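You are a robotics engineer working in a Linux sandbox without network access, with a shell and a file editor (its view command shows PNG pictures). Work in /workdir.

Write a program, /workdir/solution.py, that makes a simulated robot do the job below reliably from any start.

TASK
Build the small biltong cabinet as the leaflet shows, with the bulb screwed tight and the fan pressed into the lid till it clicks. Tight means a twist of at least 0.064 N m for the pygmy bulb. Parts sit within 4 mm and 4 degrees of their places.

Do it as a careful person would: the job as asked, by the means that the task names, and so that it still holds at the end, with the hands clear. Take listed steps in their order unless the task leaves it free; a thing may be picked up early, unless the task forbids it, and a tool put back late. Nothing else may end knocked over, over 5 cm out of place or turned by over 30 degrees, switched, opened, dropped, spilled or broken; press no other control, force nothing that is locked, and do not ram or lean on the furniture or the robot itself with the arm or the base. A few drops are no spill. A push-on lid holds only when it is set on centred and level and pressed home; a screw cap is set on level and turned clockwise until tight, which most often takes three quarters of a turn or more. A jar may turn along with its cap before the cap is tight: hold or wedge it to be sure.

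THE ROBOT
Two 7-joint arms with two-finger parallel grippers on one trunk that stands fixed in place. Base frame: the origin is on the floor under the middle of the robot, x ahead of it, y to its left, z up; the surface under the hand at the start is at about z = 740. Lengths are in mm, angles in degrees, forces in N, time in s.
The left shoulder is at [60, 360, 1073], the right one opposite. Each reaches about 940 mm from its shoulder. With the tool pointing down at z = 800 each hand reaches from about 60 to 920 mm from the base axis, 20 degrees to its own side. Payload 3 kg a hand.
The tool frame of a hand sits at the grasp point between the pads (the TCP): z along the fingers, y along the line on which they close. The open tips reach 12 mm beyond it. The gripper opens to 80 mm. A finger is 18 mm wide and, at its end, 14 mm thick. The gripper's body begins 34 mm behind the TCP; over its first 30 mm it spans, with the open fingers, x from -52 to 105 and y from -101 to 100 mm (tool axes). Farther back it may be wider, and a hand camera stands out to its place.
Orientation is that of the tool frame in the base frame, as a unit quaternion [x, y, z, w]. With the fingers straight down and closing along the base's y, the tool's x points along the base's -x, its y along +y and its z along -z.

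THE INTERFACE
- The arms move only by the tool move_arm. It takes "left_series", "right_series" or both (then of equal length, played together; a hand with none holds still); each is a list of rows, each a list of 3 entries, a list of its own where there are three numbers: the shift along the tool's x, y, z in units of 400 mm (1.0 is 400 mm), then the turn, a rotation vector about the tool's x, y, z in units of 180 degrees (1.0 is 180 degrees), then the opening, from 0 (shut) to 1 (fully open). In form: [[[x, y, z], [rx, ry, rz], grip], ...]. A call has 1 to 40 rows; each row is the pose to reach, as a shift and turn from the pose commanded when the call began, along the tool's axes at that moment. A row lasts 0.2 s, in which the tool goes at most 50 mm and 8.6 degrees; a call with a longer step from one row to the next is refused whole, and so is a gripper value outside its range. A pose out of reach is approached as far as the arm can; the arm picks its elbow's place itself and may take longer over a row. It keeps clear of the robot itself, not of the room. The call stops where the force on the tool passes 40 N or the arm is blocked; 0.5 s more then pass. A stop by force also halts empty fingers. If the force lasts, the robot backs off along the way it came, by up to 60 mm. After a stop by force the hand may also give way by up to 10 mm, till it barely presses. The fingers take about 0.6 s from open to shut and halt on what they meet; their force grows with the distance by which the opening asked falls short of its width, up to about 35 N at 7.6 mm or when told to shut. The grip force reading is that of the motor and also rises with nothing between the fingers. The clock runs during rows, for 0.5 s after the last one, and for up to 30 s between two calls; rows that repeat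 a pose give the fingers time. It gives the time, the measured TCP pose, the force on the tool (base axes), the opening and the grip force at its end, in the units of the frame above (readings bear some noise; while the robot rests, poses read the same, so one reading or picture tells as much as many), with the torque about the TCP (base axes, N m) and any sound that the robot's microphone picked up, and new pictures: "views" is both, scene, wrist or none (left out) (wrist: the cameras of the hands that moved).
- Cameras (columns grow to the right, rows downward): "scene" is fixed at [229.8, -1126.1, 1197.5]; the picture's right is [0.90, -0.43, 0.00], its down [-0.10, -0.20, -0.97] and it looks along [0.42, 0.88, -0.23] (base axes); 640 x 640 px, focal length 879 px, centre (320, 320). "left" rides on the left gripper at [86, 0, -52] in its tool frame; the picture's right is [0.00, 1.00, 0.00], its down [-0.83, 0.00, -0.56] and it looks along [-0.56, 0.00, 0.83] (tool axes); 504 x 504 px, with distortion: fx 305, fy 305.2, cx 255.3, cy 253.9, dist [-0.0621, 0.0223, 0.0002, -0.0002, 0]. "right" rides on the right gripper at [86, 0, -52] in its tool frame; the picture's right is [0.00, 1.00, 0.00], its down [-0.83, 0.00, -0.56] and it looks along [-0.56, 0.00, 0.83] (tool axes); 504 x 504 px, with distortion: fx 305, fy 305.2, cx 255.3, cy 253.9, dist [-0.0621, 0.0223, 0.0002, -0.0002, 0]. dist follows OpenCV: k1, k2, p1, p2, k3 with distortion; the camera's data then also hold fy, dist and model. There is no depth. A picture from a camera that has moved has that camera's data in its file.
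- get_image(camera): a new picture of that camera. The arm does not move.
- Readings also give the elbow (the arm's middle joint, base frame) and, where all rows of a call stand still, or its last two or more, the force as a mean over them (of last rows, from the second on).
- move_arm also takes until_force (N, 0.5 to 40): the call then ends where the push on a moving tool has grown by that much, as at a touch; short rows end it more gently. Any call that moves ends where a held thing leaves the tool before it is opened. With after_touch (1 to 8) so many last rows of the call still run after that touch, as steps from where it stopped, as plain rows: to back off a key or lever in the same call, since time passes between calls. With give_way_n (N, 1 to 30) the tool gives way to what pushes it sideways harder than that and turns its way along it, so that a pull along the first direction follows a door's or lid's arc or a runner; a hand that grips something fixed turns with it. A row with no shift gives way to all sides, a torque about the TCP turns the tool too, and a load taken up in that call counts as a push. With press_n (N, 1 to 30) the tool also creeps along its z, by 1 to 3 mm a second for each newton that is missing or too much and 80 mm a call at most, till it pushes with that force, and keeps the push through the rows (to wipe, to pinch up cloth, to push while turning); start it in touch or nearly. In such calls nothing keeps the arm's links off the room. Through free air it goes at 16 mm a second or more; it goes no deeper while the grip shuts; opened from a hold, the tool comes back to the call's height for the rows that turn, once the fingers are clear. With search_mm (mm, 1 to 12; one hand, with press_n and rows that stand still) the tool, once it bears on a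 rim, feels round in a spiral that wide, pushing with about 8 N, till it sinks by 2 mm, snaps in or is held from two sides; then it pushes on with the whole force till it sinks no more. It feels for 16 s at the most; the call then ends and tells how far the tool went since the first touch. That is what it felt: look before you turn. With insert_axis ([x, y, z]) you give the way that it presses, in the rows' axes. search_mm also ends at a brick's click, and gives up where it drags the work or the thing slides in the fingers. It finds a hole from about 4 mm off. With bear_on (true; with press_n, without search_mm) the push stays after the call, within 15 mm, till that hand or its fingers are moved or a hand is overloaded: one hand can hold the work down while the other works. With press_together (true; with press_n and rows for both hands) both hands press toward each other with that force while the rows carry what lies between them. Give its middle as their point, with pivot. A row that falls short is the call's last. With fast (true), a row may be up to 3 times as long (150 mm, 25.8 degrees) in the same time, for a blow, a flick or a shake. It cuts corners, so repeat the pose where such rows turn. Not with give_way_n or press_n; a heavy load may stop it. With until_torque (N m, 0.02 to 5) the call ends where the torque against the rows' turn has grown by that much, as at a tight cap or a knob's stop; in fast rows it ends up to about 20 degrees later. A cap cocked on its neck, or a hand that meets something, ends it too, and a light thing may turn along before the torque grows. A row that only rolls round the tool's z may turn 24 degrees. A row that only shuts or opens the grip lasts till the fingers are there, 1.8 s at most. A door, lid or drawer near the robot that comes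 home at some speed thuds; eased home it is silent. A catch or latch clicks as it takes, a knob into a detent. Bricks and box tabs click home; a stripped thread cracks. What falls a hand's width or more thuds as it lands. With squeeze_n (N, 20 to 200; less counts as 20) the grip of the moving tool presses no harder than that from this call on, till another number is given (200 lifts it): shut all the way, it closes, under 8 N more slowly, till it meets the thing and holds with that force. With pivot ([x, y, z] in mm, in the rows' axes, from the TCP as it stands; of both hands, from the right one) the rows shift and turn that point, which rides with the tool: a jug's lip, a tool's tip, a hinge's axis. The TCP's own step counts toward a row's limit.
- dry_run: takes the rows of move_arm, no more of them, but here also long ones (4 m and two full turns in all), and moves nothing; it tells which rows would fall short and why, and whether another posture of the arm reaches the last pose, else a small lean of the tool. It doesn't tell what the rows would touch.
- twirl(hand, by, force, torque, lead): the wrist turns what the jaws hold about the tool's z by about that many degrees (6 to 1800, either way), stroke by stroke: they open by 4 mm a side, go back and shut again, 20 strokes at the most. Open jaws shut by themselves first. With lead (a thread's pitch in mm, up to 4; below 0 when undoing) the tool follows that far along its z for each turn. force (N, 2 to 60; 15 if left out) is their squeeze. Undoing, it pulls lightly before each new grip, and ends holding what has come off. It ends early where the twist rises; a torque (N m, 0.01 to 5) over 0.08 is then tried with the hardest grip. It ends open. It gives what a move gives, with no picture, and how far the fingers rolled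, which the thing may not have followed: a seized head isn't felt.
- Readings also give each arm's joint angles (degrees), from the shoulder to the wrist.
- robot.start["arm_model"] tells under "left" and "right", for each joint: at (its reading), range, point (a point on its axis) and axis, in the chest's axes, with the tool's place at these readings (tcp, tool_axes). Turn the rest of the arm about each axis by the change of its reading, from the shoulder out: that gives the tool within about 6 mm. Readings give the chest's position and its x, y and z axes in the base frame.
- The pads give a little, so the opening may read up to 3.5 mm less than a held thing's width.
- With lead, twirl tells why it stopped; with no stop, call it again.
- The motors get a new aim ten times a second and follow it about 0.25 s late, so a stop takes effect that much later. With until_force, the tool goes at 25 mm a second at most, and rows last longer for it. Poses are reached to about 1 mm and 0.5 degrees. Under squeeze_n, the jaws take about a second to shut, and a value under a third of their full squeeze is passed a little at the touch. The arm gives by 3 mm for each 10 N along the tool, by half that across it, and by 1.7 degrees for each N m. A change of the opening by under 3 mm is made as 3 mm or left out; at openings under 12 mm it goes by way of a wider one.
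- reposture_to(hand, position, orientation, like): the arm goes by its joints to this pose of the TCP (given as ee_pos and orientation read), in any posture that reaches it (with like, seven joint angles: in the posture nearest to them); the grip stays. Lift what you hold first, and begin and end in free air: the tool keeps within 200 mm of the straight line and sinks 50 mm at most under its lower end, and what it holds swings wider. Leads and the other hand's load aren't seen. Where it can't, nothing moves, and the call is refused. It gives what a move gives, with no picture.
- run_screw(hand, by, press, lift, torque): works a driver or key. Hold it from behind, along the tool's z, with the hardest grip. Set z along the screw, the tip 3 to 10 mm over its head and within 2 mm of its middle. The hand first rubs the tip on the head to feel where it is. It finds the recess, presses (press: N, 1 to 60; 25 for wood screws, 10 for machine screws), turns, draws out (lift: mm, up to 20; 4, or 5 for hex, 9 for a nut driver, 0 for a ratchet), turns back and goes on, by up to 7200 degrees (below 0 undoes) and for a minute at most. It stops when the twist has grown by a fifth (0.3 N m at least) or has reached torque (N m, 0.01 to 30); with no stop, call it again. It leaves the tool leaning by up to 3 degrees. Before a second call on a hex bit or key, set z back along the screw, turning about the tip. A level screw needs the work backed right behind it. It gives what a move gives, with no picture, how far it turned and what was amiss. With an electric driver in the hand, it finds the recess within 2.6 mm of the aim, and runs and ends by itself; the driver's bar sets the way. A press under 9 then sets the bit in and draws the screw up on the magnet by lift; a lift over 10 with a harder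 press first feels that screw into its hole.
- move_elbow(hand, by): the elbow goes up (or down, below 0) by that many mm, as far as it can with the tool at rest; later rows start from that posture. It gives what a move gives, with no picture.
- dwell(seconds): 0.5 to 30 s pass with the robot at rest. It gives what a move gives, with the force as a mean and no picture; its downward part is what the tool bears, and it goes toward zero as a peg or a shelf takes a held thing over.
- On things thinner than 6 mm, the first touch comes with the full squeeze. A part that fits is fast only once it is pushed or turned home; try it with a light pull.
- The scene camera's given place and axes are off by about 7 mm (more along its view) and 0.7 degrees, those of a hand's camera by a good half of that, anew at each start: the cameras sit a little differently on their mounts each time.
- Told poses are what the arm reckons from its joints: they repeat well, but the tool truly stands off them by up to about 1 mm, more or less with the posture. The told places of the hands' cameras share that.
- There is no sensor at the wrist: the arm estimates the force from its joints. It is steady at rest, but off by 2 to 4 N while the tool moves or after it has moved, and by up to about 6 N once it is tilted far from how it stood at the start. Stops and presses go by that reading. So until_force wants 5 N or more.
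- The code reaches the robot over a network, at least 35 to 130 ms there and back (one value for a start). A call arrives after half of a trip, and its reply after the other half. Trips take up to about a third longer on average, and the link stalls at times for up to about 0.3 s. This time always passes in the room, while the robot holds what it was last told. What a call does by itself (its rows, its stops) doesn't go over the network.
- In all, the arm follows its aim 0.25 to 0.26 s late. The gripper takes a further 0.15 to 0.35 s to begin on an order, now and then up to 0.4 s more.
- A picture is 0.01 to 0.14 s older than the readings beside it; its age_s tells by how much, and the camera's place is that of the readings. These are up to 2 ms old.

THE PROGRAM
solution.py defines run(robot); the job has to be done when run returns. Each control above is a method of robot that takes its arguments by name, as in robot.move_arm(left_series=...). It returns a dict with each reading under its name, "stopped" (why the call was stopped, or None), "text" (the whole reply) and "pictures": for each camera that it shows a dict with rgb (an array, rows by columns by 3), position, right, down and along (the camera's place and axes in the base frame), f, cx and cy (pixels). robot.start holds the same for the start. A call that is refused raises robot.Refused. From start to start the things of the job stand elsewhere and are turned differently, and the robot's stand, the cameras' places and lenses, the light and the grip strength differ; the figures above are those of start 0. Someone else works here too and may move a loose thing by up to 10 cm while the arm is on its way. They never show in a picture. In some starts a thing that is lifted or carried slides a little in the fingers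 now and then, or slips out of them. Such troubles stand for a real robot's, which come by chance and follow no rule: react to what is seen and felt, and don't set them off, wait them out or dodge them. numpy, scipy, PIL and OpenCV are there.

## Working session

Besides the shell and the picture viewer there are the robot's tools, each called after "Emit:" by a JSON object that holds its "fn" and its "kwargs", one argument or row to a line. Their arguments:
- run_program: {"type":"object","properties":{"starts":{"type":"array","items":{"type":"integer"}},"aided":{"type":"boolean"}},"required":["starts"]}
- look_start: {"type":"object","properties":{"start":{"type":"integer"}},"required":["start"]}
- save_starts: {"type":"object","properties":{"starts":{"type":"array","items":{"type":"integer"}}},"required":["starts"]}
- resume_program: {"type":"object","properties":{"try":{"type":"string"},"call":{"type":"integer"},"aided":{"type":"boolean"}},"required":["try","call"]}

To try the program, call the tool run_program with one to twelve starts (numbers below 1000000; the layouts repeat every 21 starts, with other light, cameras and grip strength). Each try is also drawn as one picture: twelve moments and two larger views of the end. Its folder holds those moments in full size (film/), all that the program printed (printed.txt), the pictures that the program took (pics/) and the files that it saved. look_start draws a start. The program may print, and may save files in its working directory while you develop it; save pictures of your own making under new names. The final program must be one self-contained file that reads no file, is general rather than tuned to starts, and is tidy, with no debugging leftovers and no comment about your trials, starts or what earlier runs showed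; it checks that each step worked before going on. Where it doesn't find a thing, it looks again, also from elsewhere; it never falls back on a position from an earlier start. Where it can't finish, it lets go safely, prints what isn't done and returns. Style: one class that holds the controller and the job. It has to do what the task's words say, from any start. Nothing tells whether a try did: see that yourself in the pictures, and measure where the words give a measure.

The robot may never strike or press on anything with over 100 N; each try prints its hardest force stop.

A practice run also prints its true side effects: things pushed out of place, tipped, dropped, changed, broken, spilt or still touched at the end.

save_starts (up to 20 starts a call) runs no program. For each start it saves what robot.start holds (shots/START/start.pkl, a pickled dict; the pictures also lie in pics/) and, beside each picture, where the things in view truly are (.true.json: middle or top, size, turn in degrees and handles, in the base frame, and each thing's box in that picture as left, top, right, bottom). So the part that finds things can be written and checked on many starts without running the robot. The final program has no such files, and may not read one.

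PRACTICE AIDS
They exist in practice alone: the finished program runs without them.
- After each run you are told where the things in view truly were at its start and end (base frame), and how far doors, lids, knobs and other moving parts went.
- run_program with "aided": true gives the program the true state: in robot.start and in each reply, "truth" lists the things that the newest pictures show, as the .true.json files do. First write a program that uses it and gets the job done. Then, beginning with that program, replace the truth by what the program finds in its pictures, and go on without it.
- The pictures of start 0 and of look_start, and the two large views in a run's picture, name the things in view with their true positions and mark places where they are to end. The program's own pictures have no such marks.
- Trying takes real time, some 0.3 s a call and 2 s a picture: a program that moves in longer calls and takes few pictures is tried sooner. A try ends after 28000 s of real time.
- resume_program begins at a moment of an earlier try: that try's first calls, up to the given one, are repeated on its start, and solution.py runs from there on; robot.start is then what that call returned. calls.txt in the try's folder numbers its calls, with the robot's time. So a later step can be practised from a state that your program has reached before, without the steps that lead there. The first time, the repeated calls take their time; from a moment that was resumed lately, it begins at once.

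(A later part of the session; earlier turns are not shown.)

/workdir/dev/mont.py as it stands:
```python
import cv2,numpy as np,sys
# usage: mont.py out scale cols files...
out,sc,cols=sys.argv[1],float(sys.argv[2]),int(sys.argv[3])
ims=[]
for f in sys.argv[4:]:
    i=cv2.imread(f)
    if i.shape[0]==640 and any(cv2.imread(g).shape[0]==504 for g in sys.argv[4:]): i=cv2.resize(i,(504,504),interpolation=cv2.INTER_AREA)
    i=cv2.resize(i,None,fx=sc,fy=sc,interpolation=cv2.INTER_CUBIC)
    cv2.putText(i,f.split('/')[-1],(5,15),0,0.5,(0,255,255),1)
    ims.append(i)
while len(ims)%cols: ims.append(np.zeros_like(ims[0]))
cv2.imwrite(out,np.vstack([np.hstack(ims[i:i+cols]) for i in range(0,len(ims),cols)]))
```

```bash
cd /workdir/dev; for f in e10 e12 e13 e14 e15; do echo "#### $f"; cat $f.py; done; cat ../tools_list.py | head -50
```

```text
#### e10
def pgap(v,b,w,off,near):
    q=vis.fitpanel(v,w,off)
    S=place(np.array([near[0]*60,near[1]*85,170.5]),b)
    T=vis.fittop(v,[*S,b[3]],[(q.top+q.R[:,2]*84,q.R,np.array([w+1,3,85.]))])
    corner=q.foot+q.R[:,0]*w
    g=(corner-(T.x[:3]-5*v.tR[:,0]))
    yaw=(np.degrees(np.arctan2(q.R[1,0],q.R[0,0]))-b[3]+45)%90-45
    print('   gap',g,'yaw',round(yaw,2),'tilt',np.degrees(q.R[2,:2]),'inhand',q.x,'post',T.x-[*S,b[3]])
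    return g,yaw
def run(robot):
    x = X(robot); h='left'; x.grip[h]=0
    b=np.array([610.04,169.8,774.3,-5.42]); R=down(b[3])
    to(x,h,x.pose(h)[0]+[0,0,-6],R)
    r=mv(x,h,[[0,0,z] for z in (6,10,7,4,2,0)],views='wrist')
    for n,want in enumerate(([0,0],[0,0.8],[0,1.3],[0,1.8],[0,-0.8],[0,-1.3],[0,-1.8],[1.5,0],[2.2,0],[-1.5,0],[-2.2,0],[0,0])):
        print('WANT',want)
        v=vis.view(keep(r,h,f'h{n}'),h); g,yaw=pgap(v,b,55,15.5,(-1,-1))
        d=np.r_[np.array(want)-g[:2],4-g[2]]
        r=mv(x,h,[d+[0,0,z] for z in (6,10,7,4,2,0)],views='wrist')
        v=vis.view(r['pictures'][h],h); g,yaw=pgap(v,b,55,15.5,(-1,-1))
        r=mv(x,h,[[0,0,-z] for z in (2,4,g[2]+1.5,g[2]+3,g[2]+3)])
        print('   depth',round(v.tp[2]-r[h+'_ee_pos'][2]-g[2],1),r[h+'_ft_force'],r[h+'_ft_torque'])
        if n<11: r=mv(x,h,[[0,0,z] for z in (3,8,14,11,9)],views='wrist')
    if v.tp[2]-r[h+'_ee_pos'][2]-g[2]>2:
        r=mv(x,h,[[0,0,-z] for z in np.arange(4,158,4)],until_force=8); print('   down',r[h+'_ee_pos'],r[h+'_ft_force'],r['stopped'])
        r=mv(x,h,[[0,0,-z] for z in np.arange(2,20,2)],until_force=8); print('   seat',r[h+'_ee_pos'],r[h+'_ft_force'],r['stopped'])
        truth(x,'post','end panel'); x.snap(h,'seated')
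        to(x,h,None,grip=0.3,hold=2); mv(x,h,[[0,0,z] for z in (10,25,50,80,100)]); truth(x,'post','end panel'); x.snap(h,'done')
#### e12
def run(robot):
    x = X(robot); h='left'; x.grip[h]=0
    b=np.array([610.04,169.8,774.3,-5.42]); w,off=80,45; near,far=(1,1),(1,-1); o=np.array([-off,0,-22.5])
    nom=lambda k:np.r_[place(np.array([k[0]*60,k[1]*85,170.5]),b),b[3]]
    r=cyc(x,h,[30,0,-10],views='wrist'); v=vis.view(keep(r,h,'side'),h)
    q=vis.fitpanel(v,w,off); print('inhand',q.x)
    A,B=(vis.fittop(v,nom(k),[(q.top+q.R[:,2]*84,q.R,np.array([w+1,3,85.]))]).x for k in (near,far)); print(A-nom(near),B-nom(far))
    span=(B-A)[:3]; u=-span/np.linalg.norm(span); side=np.cross([0,0,1],u)
    for t in range(6):
        p,Rq=vis.heldpose(v,q.x,o)
        A=vis.fittop(v,A,[(p+Rq[:,2]*84,Rq,np.array([w+1,3,85.]))]).x
        foot=p+Rq[:,2]*168; mid=A[:3]+span/2
        e=[(foot+s*w*Rq[:,0]-mid)@side for s in (1,-1)]; al=(foot-mid)@u; hz=foot[2]-mid[2]
        want=np.array([u,np.cross([0,0,-1],u),[0,0,-1]]).T; rot=np.degrees(Rot.from_matrix(want@Rq.T).as_rotvec())
        print('across',np.array(e),'along',round(al,2),'h',round(hz,2),'rot',rot)
        if max(map(abs,e))<0.5 and abs(al)<0.8 and hz<6: break
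        rot[:2]*=np.abs(rot[:2])>0.35
        d=mid+[0,0,4]-(v.tp+vis.rv(rot)@(foot-v.tp))
        r=cyc(x,h,d,rot,views='wrist'); v=vis.view(keep(r,h,f'h{t}'),h)
    r=mv(x,h,[[0,0,-z] for z in (2,4,hz+1.5,hz+3,hz+4.5,hz+4.5)],views='wrist'); v2=vis.view(keep(r,h,'probe'),h)
    print('depth',v.tp[2]-v2.tp[2]-hz,r[h+'_ft_force'],r[h+'_ft_torque'],vis.fitpanel(v2,w,off,x0=q.x).x-q.x)
    r=mv(x,h,[[0,0,-z] for z in np.arange(4,158,4)],until_force=8); print('   down',r[h+'_ee_pos'],r[h+'_ft_force'],r['stopped'])
    r=mv(x,h,[[0,0,-z] for z in np.arange(2,20,2)],until_force=8); print('   seat',r[h+'_ee_pos'],r[h+'_ft_force'],r['stopped'])
    to(x,h,None,grip=0.3,hold=2); mv(x,h,[[0,0,z] for z in (10,25,50,80,100)]); truth(x,'post','panel')
    to(x,h,[500,450,1050],down(0)); to(x,h,[400,500,1000],down(0))
    h='right'
    for n,(px,sx) in enumerate(((660,31),(694,0),(730,-31))):
        to(x,h,[px,-150,1000],down(0),grip=0.28,say=True); to(x,h,[px,-150,900],down(90)); x.snap(h,f"rods{n}"); to(x,h,[px,-150,795],down(90),step=25,say=True); x.snap(h,f'prerod{n}')
        to(x,h,[px,-150,766],down(90),step=8,say=True);  to(x,h,None,grip=0,hold=2,say=True,squeeze_n=200); x.snap(h,f'shut{n}')
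        mv(x,h,[[0,0,z] for z in (8,20,50,90,130,170,210)]); x.snap(h,f'rod{n}'); truth(x,'rod')
        T=place(np.array([sx,0,0.]),b)+[1,0,0]; R=down(90+b[3])
        to(x,h,[T[0],T[1],976],R,say=True); to(x,h,[T[0],T[1],955],R,step=10,say=True); x.snap(h,f'over{n}')
        r=mv(x,h,[[0,0,-z] for z in np.arange(2,32,2)],until_force=6); print('   seat',r[h+'_ee_pos'],r[h+'_ft_force'],r['stopped']); truth(x,'rod')
        to(x,h,None,grip=0.22,hold=2,say=True); mv(x,h,[[0,0,z] for z in (10,25,50,70)]); truth(x,'rod','post','panel')
        to(x,h,[600,-100,1000],down(45))
#### e13
def run(robot):
    x = X(robot); h='right'; x.grip[h]=0.22
    b=np.array([610.04,169.8,774.3,-5.42])
    P=np.array([883,-187,771.5]); yaw=radial(h,P); pit=lean(h,P,yaw); print(yaw,pit); R=down(yaw,pit)
    to(x,h,[750,-187,950],R,grip=1); to(x,h,P+[-20,0,90],R,say=True); x.snap(h,'l0'); to(x,h,P+[0,0,30],R,say=True); x.snap(h,'l1')
    to(x,h,P,R,step=3,until_force=6,say=True); to(x,h,None,grip=0,hold=2,say=True,squeeze_n=200); x.snap(h,'l2')
    mv(x,h,[[0,0,z] for z in (5,12,25,40)]); x.F(h); x.snap(h,'l3'); truth(x,'lid')
    to(x,h,[780,-150,950],R); to(x,h,[620,-150,1050],R,say=True); x.snap(h,'l4'); truth(x,'lid')
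    # tilt to show the underside to the scene camera and the left hand
    to(x,h,[600,-60,1120],rx(60)@R,say=True); x.snap('scene','l5'); truth(x,'lid')
    t=[q for q in x.r.get_image(camera='scene')['truth'] if 'lid' in q['name']][0]['centre']
    x.look('left',t,270,down(-90,45),'l6')
    x.look('left',t,200,down(-90,60),'l7')
    to(x,'left',[450,450,1100],down(-90,30)); to(x,'left',[400,500,1050],down(0))
    to(x,h,[620,-100,1050],R,say=True); truth(x,'lid')
#### e14
def run(robot):
    x = X(robot); h='right'; x.grip[h]=0
    R=x.pose(h)[1]
    to(x,h,[612,20,1020],R); x.snap(h,'a0'); to(x,h,[612,170,1000],R,say=True); to(x,h,[612,170,985],R,step=8,say=True); x.snap(h,'a1'); truth(x,'lid')
    r=mv(x,h,[[0,0,-z] for z in np.arange(1.5,32,1.5)],until_force=9); print('   seat',r[h+'_ee_pos'],r[h+'_ft_force'],r['stopped']); truth(x,'lid')
    to(x,h,None,grip=1,hold=2); mv(x,h,[[0,0,z] for z in (10,25,50,70)]); truth(x,'lid','post'); x.snap(h,'a2')
    to(x,h,[700,-50,1040],down(10),say=True); to(x,h,[746,-2,900],down(-20),say=True); x.snap(h,'f0'); to(x,h,[746,-2,800],down(-20),say=True); x.snap(h,'f1')
    to(x,h,[746,-2,769],down(-20),step=8,say=True); to(x,h,None,grip=0,hold=2,say=True); x.snap(h,'f2')
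    mv(x,h,[[0,0,z] for z in (10,25,50,90,130,170,210,250,270)]); x.snap(h,'f3'); truth(x,'fan')
    to(x,h,[611,170,1039],down(30),say=True); x.snap(h,'f4');  to(x,h,[611,170,1006],down(30),step=8,say=True); x.snap(h,'f5'); truth(x,'fan','lid')
    for k in range(3):
        r=mv(x,h,[[0,0,-z] for z in np.arange(1.5,24,1.5)],until_force=(6,15,28)[k]); print('   seat',r[h+'_ee_pos'],r[h+'_ft_force'],r['stopped']); x.extra(); print([k for k in r if not k.startswith(('left','right'))]); truth(x,'fan','lid')
    x.snap(h,'f6')
    mv(x,h,[[0,0,z] for z in (1,2,3,3)]); x.F(h);  truth(x,'fan','lid'); mv(x,h,[[0,0,-z] for z in (1,2,3,3)])
    to(x,h,None,grip=1,hold=2); mv(x,h,[[0,0,z] for z in (10,25,50,70)]); truth(x,'lid','fan'); x.snap(h,'f7')
    to(x,h,[450,-200,1080],down(0))
#### e15
def run(robot):
    x = X(robot); h='right'; x.grip[h]=0
    cyc(x,h,[-0.7,0,0],[0,0,-4.4]); truth(x,'lid')
    r=mv(x,h,[[0,0,-z] for z in np.arange(1.5,32,1.5)],until_force=9); print('   seat',r[h+'_ee_pos'],r[h+'_ft_force'],r['stopped']); truth(x,'lid')
    to(x,h,None,grip=1,hold=2); mv(x,h,[[0,0,z] for z in (10,25,50,70)]); truth(x,'lid','post'); x.snap(h,'a2')
    Rf=down(-75)
    to(x,h,[700,-50,1040],down(10)); to(x,h,[746,-2,1040],down(100)); Rf=down(135);to(x,h,[746,-2,1040],Rf); to(x,h,[746,-2,800],Rf,say=True); x.snap(h,'f1')
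    to(x,h,[746,-2,769],Rf,step=8,say=True); to(x,h,None,grip=0,hold=2,say=True); x.snap(h,'f2')
    mv(x,h,[[0,0,z] for z in (10,25,50,90,130,170,210,250,270)]); truth(x,'fan','lid')
    to(x,h,[611,170,1039],down(30),say=True); x.snap(h,'f4');  to(x,h,[611,170,1002],down(30),step=8,say=True); x.snap(h,'f5'); truth(x,'fan','lid')
    for k in range(3):
        r=mv(x,h,[[0,0,-z] for z in np.arange(1.5,30,1.5)],until_force=(6,15,28)[k]); print('   seat',r[h+'_ee_pos'],r[h+'_ft_force'],r['stopped']); x.extra(); print([k for k in r if not k.startswith(('left','right'))]); truth(x,'fan','lid')
    x.snap(h,'f6')
    mv(x,h,[[0,0,z] for z in (1,2,3,3)]); x.F(h);  truth(x,'fan','lid'); mv(x,h,[[0,0,-z] for z in (1,2,3,3)])
    to(x,h,None,grip=1,hold=2); mv(x,h,[[0,0,z] for z in (10,25,50,70)]); truth(x,'lid','fan'); x.snap(h,'f7')
    to(x,h,[450,-200,1080],down(0))
import json,pickle,sys
import numpy as np
for s in range(20):
    t=json.load(open(f'shots/{s}/pics/000_scene.true.json'))['things']
    st=pickle.load(open(f'shots/{s}/start.pkl','rb'))
    print('---',s,'L',st['left_ee_pos'],'R',st['right_ee_pos'],'cam',st['pictures']['scene']['position'], st['chest position'])
    print('; '.join(f"{x['name'].split()[-2][:4]}{x['name'].split()[-1][:4]} {int(x['centre'][0])},{int(x['centre'][1])},{int(x['centre'][2])} y{int(x['yaw'])}" for x in t))
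```

```bash
cd /workdir; python3 tools_list.py; cat dev/e3.py; cat dev/e2.py
```

```text
--- 0 L [297.1, 705.8, 1064.0] R [520.1, -120.6, 1056.2] cam [  229.8 -1126.1  1197.5] [-0.0, -0.1, 1073.1]
cabibase 822,193,768 y-79; groopost 738,417,843 y-90; groopost 738,353,843 y-90; groopost 802,417,843 y-90; groopost 802,353,843 y-90; widepane 810,555,832 y-90; endpane 690,555,832 y-90; widepane 870,555,832 y-90; endpane 750,555,832 y-90; hangrod 660,-150,764 y-90; hangrod 694,-150,764 y-90; hangrod 730,-150,764 y-90; dripshie 867,5,778 y-105; cabilid 883,-187,756 y-95; pygmbulb 670,15,771 y-90; bluefan 746,-2,756 y-81
--- 1 L [284.7, 714.5, 1060.9] R [480.3, -70.6, 1028.2] cam [ 309.1 -758.6 1130.7] [-0.1, 0.1, 1073.0]
cabibase 742,207,768 y-97; groopost 738,417,843 y-90; groopost 738,353,843 y-90; groopost 802,417,843 y-90; groopost 802,353,843 y-90; widepane 810,555,832 y-90; endpane 690,555,832 y-90; widepane 870,555,832 y-90; endpane 750,555,832 y-90; hangrod 660,-150,764 y-90; hangrod 694,-150,764 y-90; hangrod 730,-150,764 y-90; dripshie 891,120,778 y-118; cabilid 848,-145,756 y-94; pygmbulb 670,15,771 y-90; bluefan 746,22,756 y-65
--- 2 L [493.8, 392.6, 1071.3] R [653.5, -48.4, 1076.9] cam [ 150.6 1315.6 1190.5] [0.1, -0.2, 1073.0]
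cabibase 754,204,768 y-95; groopost 738,417,843 y-90; groopost 738,353,843 y-90; groopost 802,417,843 y-90; groopost 802,353,843 y-90; widepane 810,555,832 y-90; endpane 690,555,832 y-90; widepane 870,555,832 y-90; endpane 750,555,832 y-90; hangrod 660,-150,764 y-90; hangrod 694,-150,764 y-90; hangrod 730,-150,764 y-90; dripshie 854,9,778 y-85; cabilid 857,-169,756 y-88; pygmbulb 670,15,771 y-90; bluefan 772,42,756 y-82
--- 3 L [295.5, 707.5, 1080.0] R [677.2, -158.0, 1066.0] cam [  131.3 -1035.2  1308.9] [0.1, -0.1, 1073.1]
cabibase 787,185,768 y-101; groopost 738,417,843 y-90; groopost 738,353,843 y-90; groopost 802,417,843 y-90; groopost 802,353,843 y-90; widepane 810,555,832 y-90; endpane 690,555,832 y-90; widepane 870,555,832 y-90; endpane 750,555,832 y-90; hangrod 660,-150,764 y-90; hangrod 694,-150,764 y-90; hangrod 730,-150,764 y-90; dripshie 837,5,778 y-95; cabilid 854,-158,756 y-88; pygmbulb 670,15,771 y-90; bluefan 741,17,756 y-95
--- 4 L [483.9, 414.6, 1052.3] R [504.2, -126.6, 1066.3] cam [ 227.5 1333.7 1269. ] [0.1, -0.2, 1073.0]
cabibase 764,183,768 y-87; groopost 738,417,843 y-90; groopost 738,353,843 y-90; groopost 802,417,843 y-90; groopost 802,353,843 y-90; widepane 810,555,832 y-90; endpane 690,555,832 y-90; widepane 870,555,832 y-90; endpane 750,555,832 y-90; hangrod 660,-150,764 y-90; hangrod 694,-150,764 y-90; hangrod 730,-150,764 y-90; dripshie 885,15,778 y-86; cabilid 856,-172,756 y-87; pygmbulb 670,15,771 y-90; bluefan 737,28,756 y-88
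--- 5 L [295.9, 707.3, 1006.7] R [554.9, -150.5, 1075.0] cam [ 554.  -761.9 1320.8] [-0.3, 0.0, 1073.0]
cabibase 821,187,768 y-102; groopost 738,417,843 y-90; groopost 738,353,843 y-90; groopost 802,417,843 y-90; groopost 802,353,843 y-90; widepane 810,555,832 y-90; endpane 690,555,832 y-90; widepane 870,555,832 y-90; endpane 750,555,832 y-90; hangrod 660,-150,764 y-90; hangrod 694,-150,764 y-90; hangrod 730,-150,764 y-90; dripshie 844,19,778 y-84; cabilid 863,-152,756 y-77; pygmbulb 670,15,771 y-90; bluefan 747,11,756 y-83
--- 6 L [301.8, 703.0, 1074.5] R [665.9, -116.2, 1069.6] cam [ 395.2 -810.7 1183.1] [-0.2, 0.0, 1072.9]
cabibase 794,180,768 y-97; groopost 738,417,843 y-90; groopost 738,353,843 y-90; groopost 802,417,843 y-90; groopost 802,353,843 y-90; widepane 810,555,832 y-90; endpane 690,555,832 y-90; widepane 870,555,832 y-90; endpane 750,555,832 y-90; hangrod 660,-150,764 y-90; hangrod 694,-150,764 y-90; hangrod 730,-150,764 y-90; dripshie 873,-29,778 y-75; cabilid 856,-198,756 y-92; pygmbulb 670,15,771 y-90; bluefan 789,-23,756 y-102
--- 7 L [507.5, 413.6, 1071.8] R [669.3, -112.7, 1105.1] cam [ 117.4 -918.2 1440.3] [-0.0, -0.1, 1073.1]
cabibase 812,190,768 y-77; groopost 738,417,843 y-90; groopost 738,353,843 y-90; groopost 802,417,843 y-90; groopost 802,353,843 y-90; widepane 810,555,832 y-90; endpane 690,555,832 y-90; widepane 870,555,832 y-90; endpane 750,555,832 y-90; hangrod 660,-150,764 y-90; hangrod 694,-150,764 y-90; hangrod 730,-150,764 y-90; dripshie 860,-17,778 y-98; cabilid 876,-179,756 y-90; pygmbulb 670,15,771 y-90; bluefan 645,109,756 y-68
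--- 8 L [296.8, 706.6, 1020.9] R [482.2, -52.3, 1030.1] cam [ 280.  1141.2 1287.8] [-0.2, 0.0, 1073.0]
cabibase 768,183,768 y-80; groopost 738,417,843 y-90; groopost 738,353,843 y-90; groopost 802,417,843 y-90; groopost 802,353,843 y-90; widepane 810,555,832 y-90; endpane 690,555,832 y-90; widepane 870,555,832 y-90; endpane 750,555,832 y-90; hangrod 660,-150,764 y-90; hangrod 694,-150,764 y-90; hangrod 730,-150,764 y-90; dripshie 868,5,778 y-112; cabilid 860,-155,756 y-90; pygmbulb 670,15,771 y-90; bluefan 772,9,756 y-83
--- 9 L [297.9, 705.7, 1029.5] R [532.3, -105.2, 1026.5] cam [ 400.9 1164.3 1310.2] [0.0, -0.0, 1073.0]
cabibase 734,173,768 y-93; groopost 738,417,843 y-90; groopost 738,353,843 y-90; groopost 802,417,843 y-90; groopost 802,353,843 y-90; widepane 810,555,832 y-90; endpane 690,555,832 y-90; widepane 870,555,832 y-90; endpane 750,555,832 y-90; hangrod 660,-150,764 y-90; hangrod 694,-150,764 y-90; hangrod 730,-150,764 y-90; dripshie 885,-17,778 y-73; cabilid 867,-204,756 y-89; pygmbulb 670,15,771 y-90; bluefan 790,21,756 y-83
--- 10 L [451.3, 391.6, 1034.0] R [480.1, -71.8, 1008.0] cam [ 285.6 -693.2 1176.2] [0.1, -0.2, 1073.0]
cabibase 807,194,768 y-67; groopost 738,417,843 y-90; groopost 738,353,843 y-90; groopost 802,417,843 y-90; groopost 802,353,843 y-90; widepane 810,555,832 y-90; endpane 690,555,832 y-90; widepane 870,555,832 y-90; endpane 750,555,832 y-90; hangrod 660,-150,764 y-90; hangrod 694,-150,764 y-90; hangrod 730,-150,764 y-90; dripshie 882,6,778 y-118; cabilid 852,-184,756 y-95; pygmbulb 670,15,771 y-90; bluefan 782,-12,756 y-105
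--- 11 L [294.8, 708.7, 1079.8] R [424.4, -569.4, 1083.8] cam [  451.4 -1018.1  1364.5] [-0.0, -0.1, 1073.0]
cabibase 755,180,768 y-83; groopost 738,417,843 y-90; groopost 738,353,843 y-90; groopost 802,417,843 y-90; groopost 802,353,843 y-90; widepane 810,555,832 y-90; endpane 690,555,832 y-90; widepane 870,555,832 y-90; endpane 750,555,832 y-90; hangrod 660,-150,764 y-90; hangrod 694,-150,764 y-90; hangrod 730,-150,764 y-90; dripshie 855,15,778 y-90; cabilid 874,-147,756 y-80; pygmbulb 670,15,771 y-90; bluefan 745,20,756 y-85
--- 12 L [289.9, 711.1, 1056.2] R [557.7, -141.9, 1012.5] cam [-487.5 2133.8 1555.5] [-0.0, -0.2, 1072.9]
cabibase 745,184,768 y-89; groopost 738,417,843 y-90; groopost 738,353,843 y-90; groopost 802,417,843 y-90; groopost 802,353,843 y-90; widepane 810,555,832 y-90; endpane 690,555,832 y-90; widepane 870,555,832 y-90; endpane 750,555,832 y-90; hangrod 660,-150,764 y-90; hangrod 694,-150,764 y-90; hangrod 730,-150,764 y-90; dripshie 908,104,778 y-97; cabilid 859,-187,756 y-85; pygmbulb 670,15,771 y-90; bluefan 745,-5,756 y-94
--- 13 L [559.3, 408.0, 1095.0] R [479.0, -77.7, 1055.4] cam [ 240.5 -655.2 1148.4] [0.0, -0.2, 1072.9]
cabibase 774,182,768 y-96; groopost 738,417,843 y-90; groopost 738,353,843 y-90; groopost 802,417,843 y-90; groopost 802,353,843 y-90; widepane 810,555,832 y-90; endpane 690,555,832 y-90; widepane 870,555,832 y-90; endpane 750,555,832 y-90; hangrod 660,-150,764 y-90; hangrod 694,-150,764 y-90; hangrod 730,-150,764 y-90; dripshie 850,17,778 y-88; cabilid 855,-148,756 y-86; pygmbulb 670,15,771 y-90; bluefan 757,22,756 y-90
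--- 14 L [542.7, 380.7, 1091.0] R [611.9, -167.8, 1066.0] cam [ 449.7 -765.1 1078.1] [0.1, -0.1, 1073.1]
cabibase 754,186,768 y-102; groopost 738,417,843 y-90; groopost 738,353,843 y-90; groopost 802,417,843 y-90; groopost 802,353,843 y-90; widepane 810,555,832 y-90; endpane 690,555,832 y-90; widepane 870,555,832 y-90; endpane 750,555,832 y-90; hangrod 660,-150,764 y-90; hangrod 694,-150,764 y-90; hangrod 730,-150,764 y-90; dripshie 847,-9,778 y-71; cabilid 868,-186,756 y-102; pygmbulb 670,15,771 y-90; bluefan 765,16,756 y-78
--- 15 L [290.5, 710.6, 1105.0] R [409.6, -30.7, 1088.1] cam [ 200.9 1132.2 1272.4] [-0.1, 0.0, 1072.9]
cabibase 796,172,768 y-89; groopost 738,417,843 y-90; groopost 738,353,843 y-90; groopost 802,417,843 y-90; groopost 802,353,843 y-90; widepane 810,555,832 y-90; endpane 690,555,832 y-90; widepane 870,555,832 y-90; endpane 750,555,832 y-90; hangrod 660,-150,764 y-90; hangrod 694,-150,764 y-90; hangrod 730,-150,764 y-90; dripshie 834,13,778 y-101; cabilid 849,-161,756 y-89; pygmbulb 670,15,771 y-90; bluefan 654,108,756 y-70
--- 16 L [410.0, 369.6, 1028.1] R [483.8, -38.9, 1013.9] cam [ 521.2 -747.8 1202.1] [-0.0, -0.1, 1073.1]
cabibase 811,188,768 y-69; groopost 738,417,843 y-90; groopost 738,353,843 y-90; groopost 802,417,843 y-90; groopost 802,353,843 y-90; widepane 810,555,832 y-90; endpane 690,555,832 y-90; widepane 870,555,832 y-90; endpane 750,555,832 y-90; hangrod 660,-150,764 y-90; hangrod 694,-150,764 y-90; hangrod 730,-150,764 y-90; dripshie 854,-2,778 y-73; cabilid 889,-180,756 y-89; pygmbulb 670,15,771 y-90; bluefan 641,77,756 y-55
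--- 17 L [298.9, 705.1, 1048.4] R [660.1, -171.4, 1085.8] cam [ 148.2 -703.1 1223.2] [-0.1, 0.0, 1073.1]
cabibase 804,187,768 y-106; groopost 738,417,843 y-90; groopost 738,353,843 y-90; groopost 802,417,843 y-90; groopost 802,353,843 y-90; widepane 810,555,832 y-90; endpane 690,555,832 y-90; widepane 870,555,832 y-90; endpane 750,555,832 y-90; hangrod 660,-150,764 y-90; hangrod 694,-150,764 y-90; hangrod 730,-150,764 y-90; dripshie 877,-25,778 y-94; cabilid 853,-198,756 y-96; pygmbulb 670,15,771 y-90; bluefan 753,11,756 y-120
--- 18 L [560.2, 394.6, 1101.9] R [408.0, -42.7, 1097.3] cam [ 392.8 -684.8 1320. ] [-0.0, 0.1, 1073.1]
cabibase 794,185,768 y-106; groopost 738,417,843 y-90; groopost 738,353,843 y-90; groopost 802,417,843 y-90; groopost 802,353,843 y-90; widepane 810,555,832 y-90; endpane 690,555,832 y-90; widepane 870,555,832 y-90; endpane 750,555,832 y-90; hangrod 660,-150,764 y-90; hangrod 694,-150,764 y-90; hangrod 730,-150,764 y-90; dripshie 837,-25,778 y-106; cabilid 846,-191,756 y-88; pygmbulb 670,15,771 y-90; bluefan 759,13,756 y-103
--- 19 L [512.7, 422.5, 1054.7] R [408.6, -37.4, 1112.3] cam [ 392.2 -639.9 1291.4] [-0.1, 0.1, 1073.0]
cabibase 773,202,768 y-99; groopost 738,417,843 y-90; groopost 738,353,843 y-90; groopost 802,417,843 y-90; groopost 802,353,843 y-90; widepane 810,555,832 y-90; endpane 690,555,832 y-90; widepane 870,555,832 y-90; endpane 750,555,832 y-90; hangrod 660,-150,764 y-90; hangrod 694,-150,764 y-90; hangrod 730,-150,764 y-90; dripshie 867,39,778 y-94; cabilid 843,-142,756 y-91; pygmbulb 670,15,771 y-90; bluefan 735,11,756 y-111
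def run(robot):
    x = X(robot)
    b = x.tr('cabinet base'); c = np.array(b['centre']); yaw = b['yaw']+90
    x.go('right', [450,-350,1050], down(0))
    x.go('left', [550,400,1080], down(0))
    x.go('left', [c[0]-60,c[1],1000], down(0))
    for k in range(3):
        ry_ = radial('left', c); t = lean('left',[c[0],c[1],797],ry_); R = down(ry_,t); print('pitch',t)
        x.go('left', [c[0],c[1],860], R, grip=0.7)
        x.go('left', [c[0],c[1],797], R, step=20, until_force=10)
        b = x.tr('cabinet base', cam='left'); c2 = np.array(b['centre']); yaw = b['yaw']+90
        if np.linalg.norm(c2-c) < 2: break
        x.go('left', [c[0],c[1],860]); c = c2
    x.go('left', grip=0, hold=3); x.extra()
    x.F('left')
    x.go('left', [c[0],c[1],816], step=5, hold=3); x.F('left')
    x.snap('left','b3'); x.snap('scene','s3'); x.tr('cabinet base')
    R = rz(-yaw)@R
    x.go('left', [610,170,816], R, step=20, ang=3); x.F('left'); x.tr('cabinet base')
    x.go('left', [610,170,796], R, step=5, hold=2); x.F('left')
    x.go('left', grip=0.7, hold=2)
    x.go('left', [610,170,880], grip=1)
    x.tr('cabinet base')
    B = [610,170,775]
    for i,(d,yw,p,r) in enumerate([(170,0,-30,0),(250,0,-30,0),(230,0,0,0),(230,60,0,0),(230,-60,0,0),(230,-90,-15,0),(230,90,-15,0),(330,0,0,0),(330,-90,0,0),(200,0,-20,20),(200,0,-20,-20)]):
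        x.look('left', B, d, down(yw,p,r), f'cl{i}')
    x.fine('left',[610,170,950],down(0))
    for d in ([0.5,0,0],[0.5,0,0],[-0.5,0,0],[0,0.5,0],[0,0.5,0],[0,-0.5,0],[0,0,0.5],[0,0,-0.5],[0.2,0.2,0]):
        x.rel('left', d)
    x.go('left', [450,450,1050], down(0))
    x.go('right', [500,0,1050], down(0))
    for i,(d,yw,p,r) in enumerate([(170,30,-20,0),(250,30,-20,0),(230,0,0,0),(230,60,0,0),(230,-30,0,0),(230,90,-15,0),(230,120,0,0),(330,30,0,0),(230,45,25,0)]):
        x.look('right', B, d, down(yw,p,r), f'cr{i}')
    x.go('right', [670,15,850], down(0), grip=0.6)
    x.go('right', [670,15,786], down(0), step=20, until_force=10)
    x.go('right', grip=0, hold=5, squeeze_n=20); x.extra(); x.F('right')
    x.go('right', [670,15,800], step=3); x.F('right')
    x.go('right', [670,15,870])
    c = x.tr('cabinet base')['centre']
    x.go('right', [c[0],c[1],870])
    x.snap('right','bulb6')
    x.fine('right', [c[0],c[1],848], down(0))
    x.snap('right','bulb7'); x.tr('pygmy bulb'); x.tr('cabinet base')
def T(x, name, k=0):
    return [t for t in x.r.start['truth'] if t['name']==name][k]
def run(robot):
    x = X(robot)
    b = T(x,'cabinet base'); c = np.array(b['centre']); yaw = b['yaw']+90
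    x.go('right', [450,-350,1050], down(0))
    x.go('left', [550,400,1080], down(0))
    x.go('left', [c[0]-60,c[1],1000], down(yaw))
    x.snap('left','b0')
    x.go('left', [c[0],c[1],860], down(yaw), grip=0.6)
    x.snap('left','b1')
    x.go('left', [c[0],c[1],795], down(yaw), step=20, until_force=10)
    x.snap('left','b2')
    x.go('left', [c[0],c[1],795], down(yaw), grip=0, hold=3)
    print(x.r.dwell(seconds=0.5)['left_ft_force'])
    x.go('left', [c[0],c[1],805], down(yaw), step=3, hold=3)
    x.snap('left','b3'); x.snap('scene','s3')
    x.go('left', [620,170,805], down(0), step=20, ang=3)
    x.go('left', [620,170,794], down(0), step=3, hold=2)
    x.go('left', grip=0.7, hold=2)
    x.go('left', [620,170,860], down(0), grip=1)
    x.snap('left','b4')
    x.look('left', [620,170,770], 230, down(0,-30), 'b5')
    x.look('left', [620,170,770], 150, down(0,-30), 'b6')
    x.look('left', [620,170,770], 230, down(0,20), 'b7')
    x.go('left', [500,400,1080], down(0))
    x.look('left', [780,555,830], 300, down(30,10), 'p0')
    x.go('left', [500,400,1080], down(0))
    x.look('left', [770,385,940], 200, down(0,0), 'p1')
    x.go('left', [680,555,1050], down(0,-5))
    x.snap('left','p2')
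    x.go('left', [500,500,1080], down(0))
```

```bash
cd /workdir; python3 dev/mont.py /tmp/m.png 0.6 5 $(for s in $(seq 0 19); do echo shots/$s/pics/000_scene.png; done)
```

```text
(no output)
```

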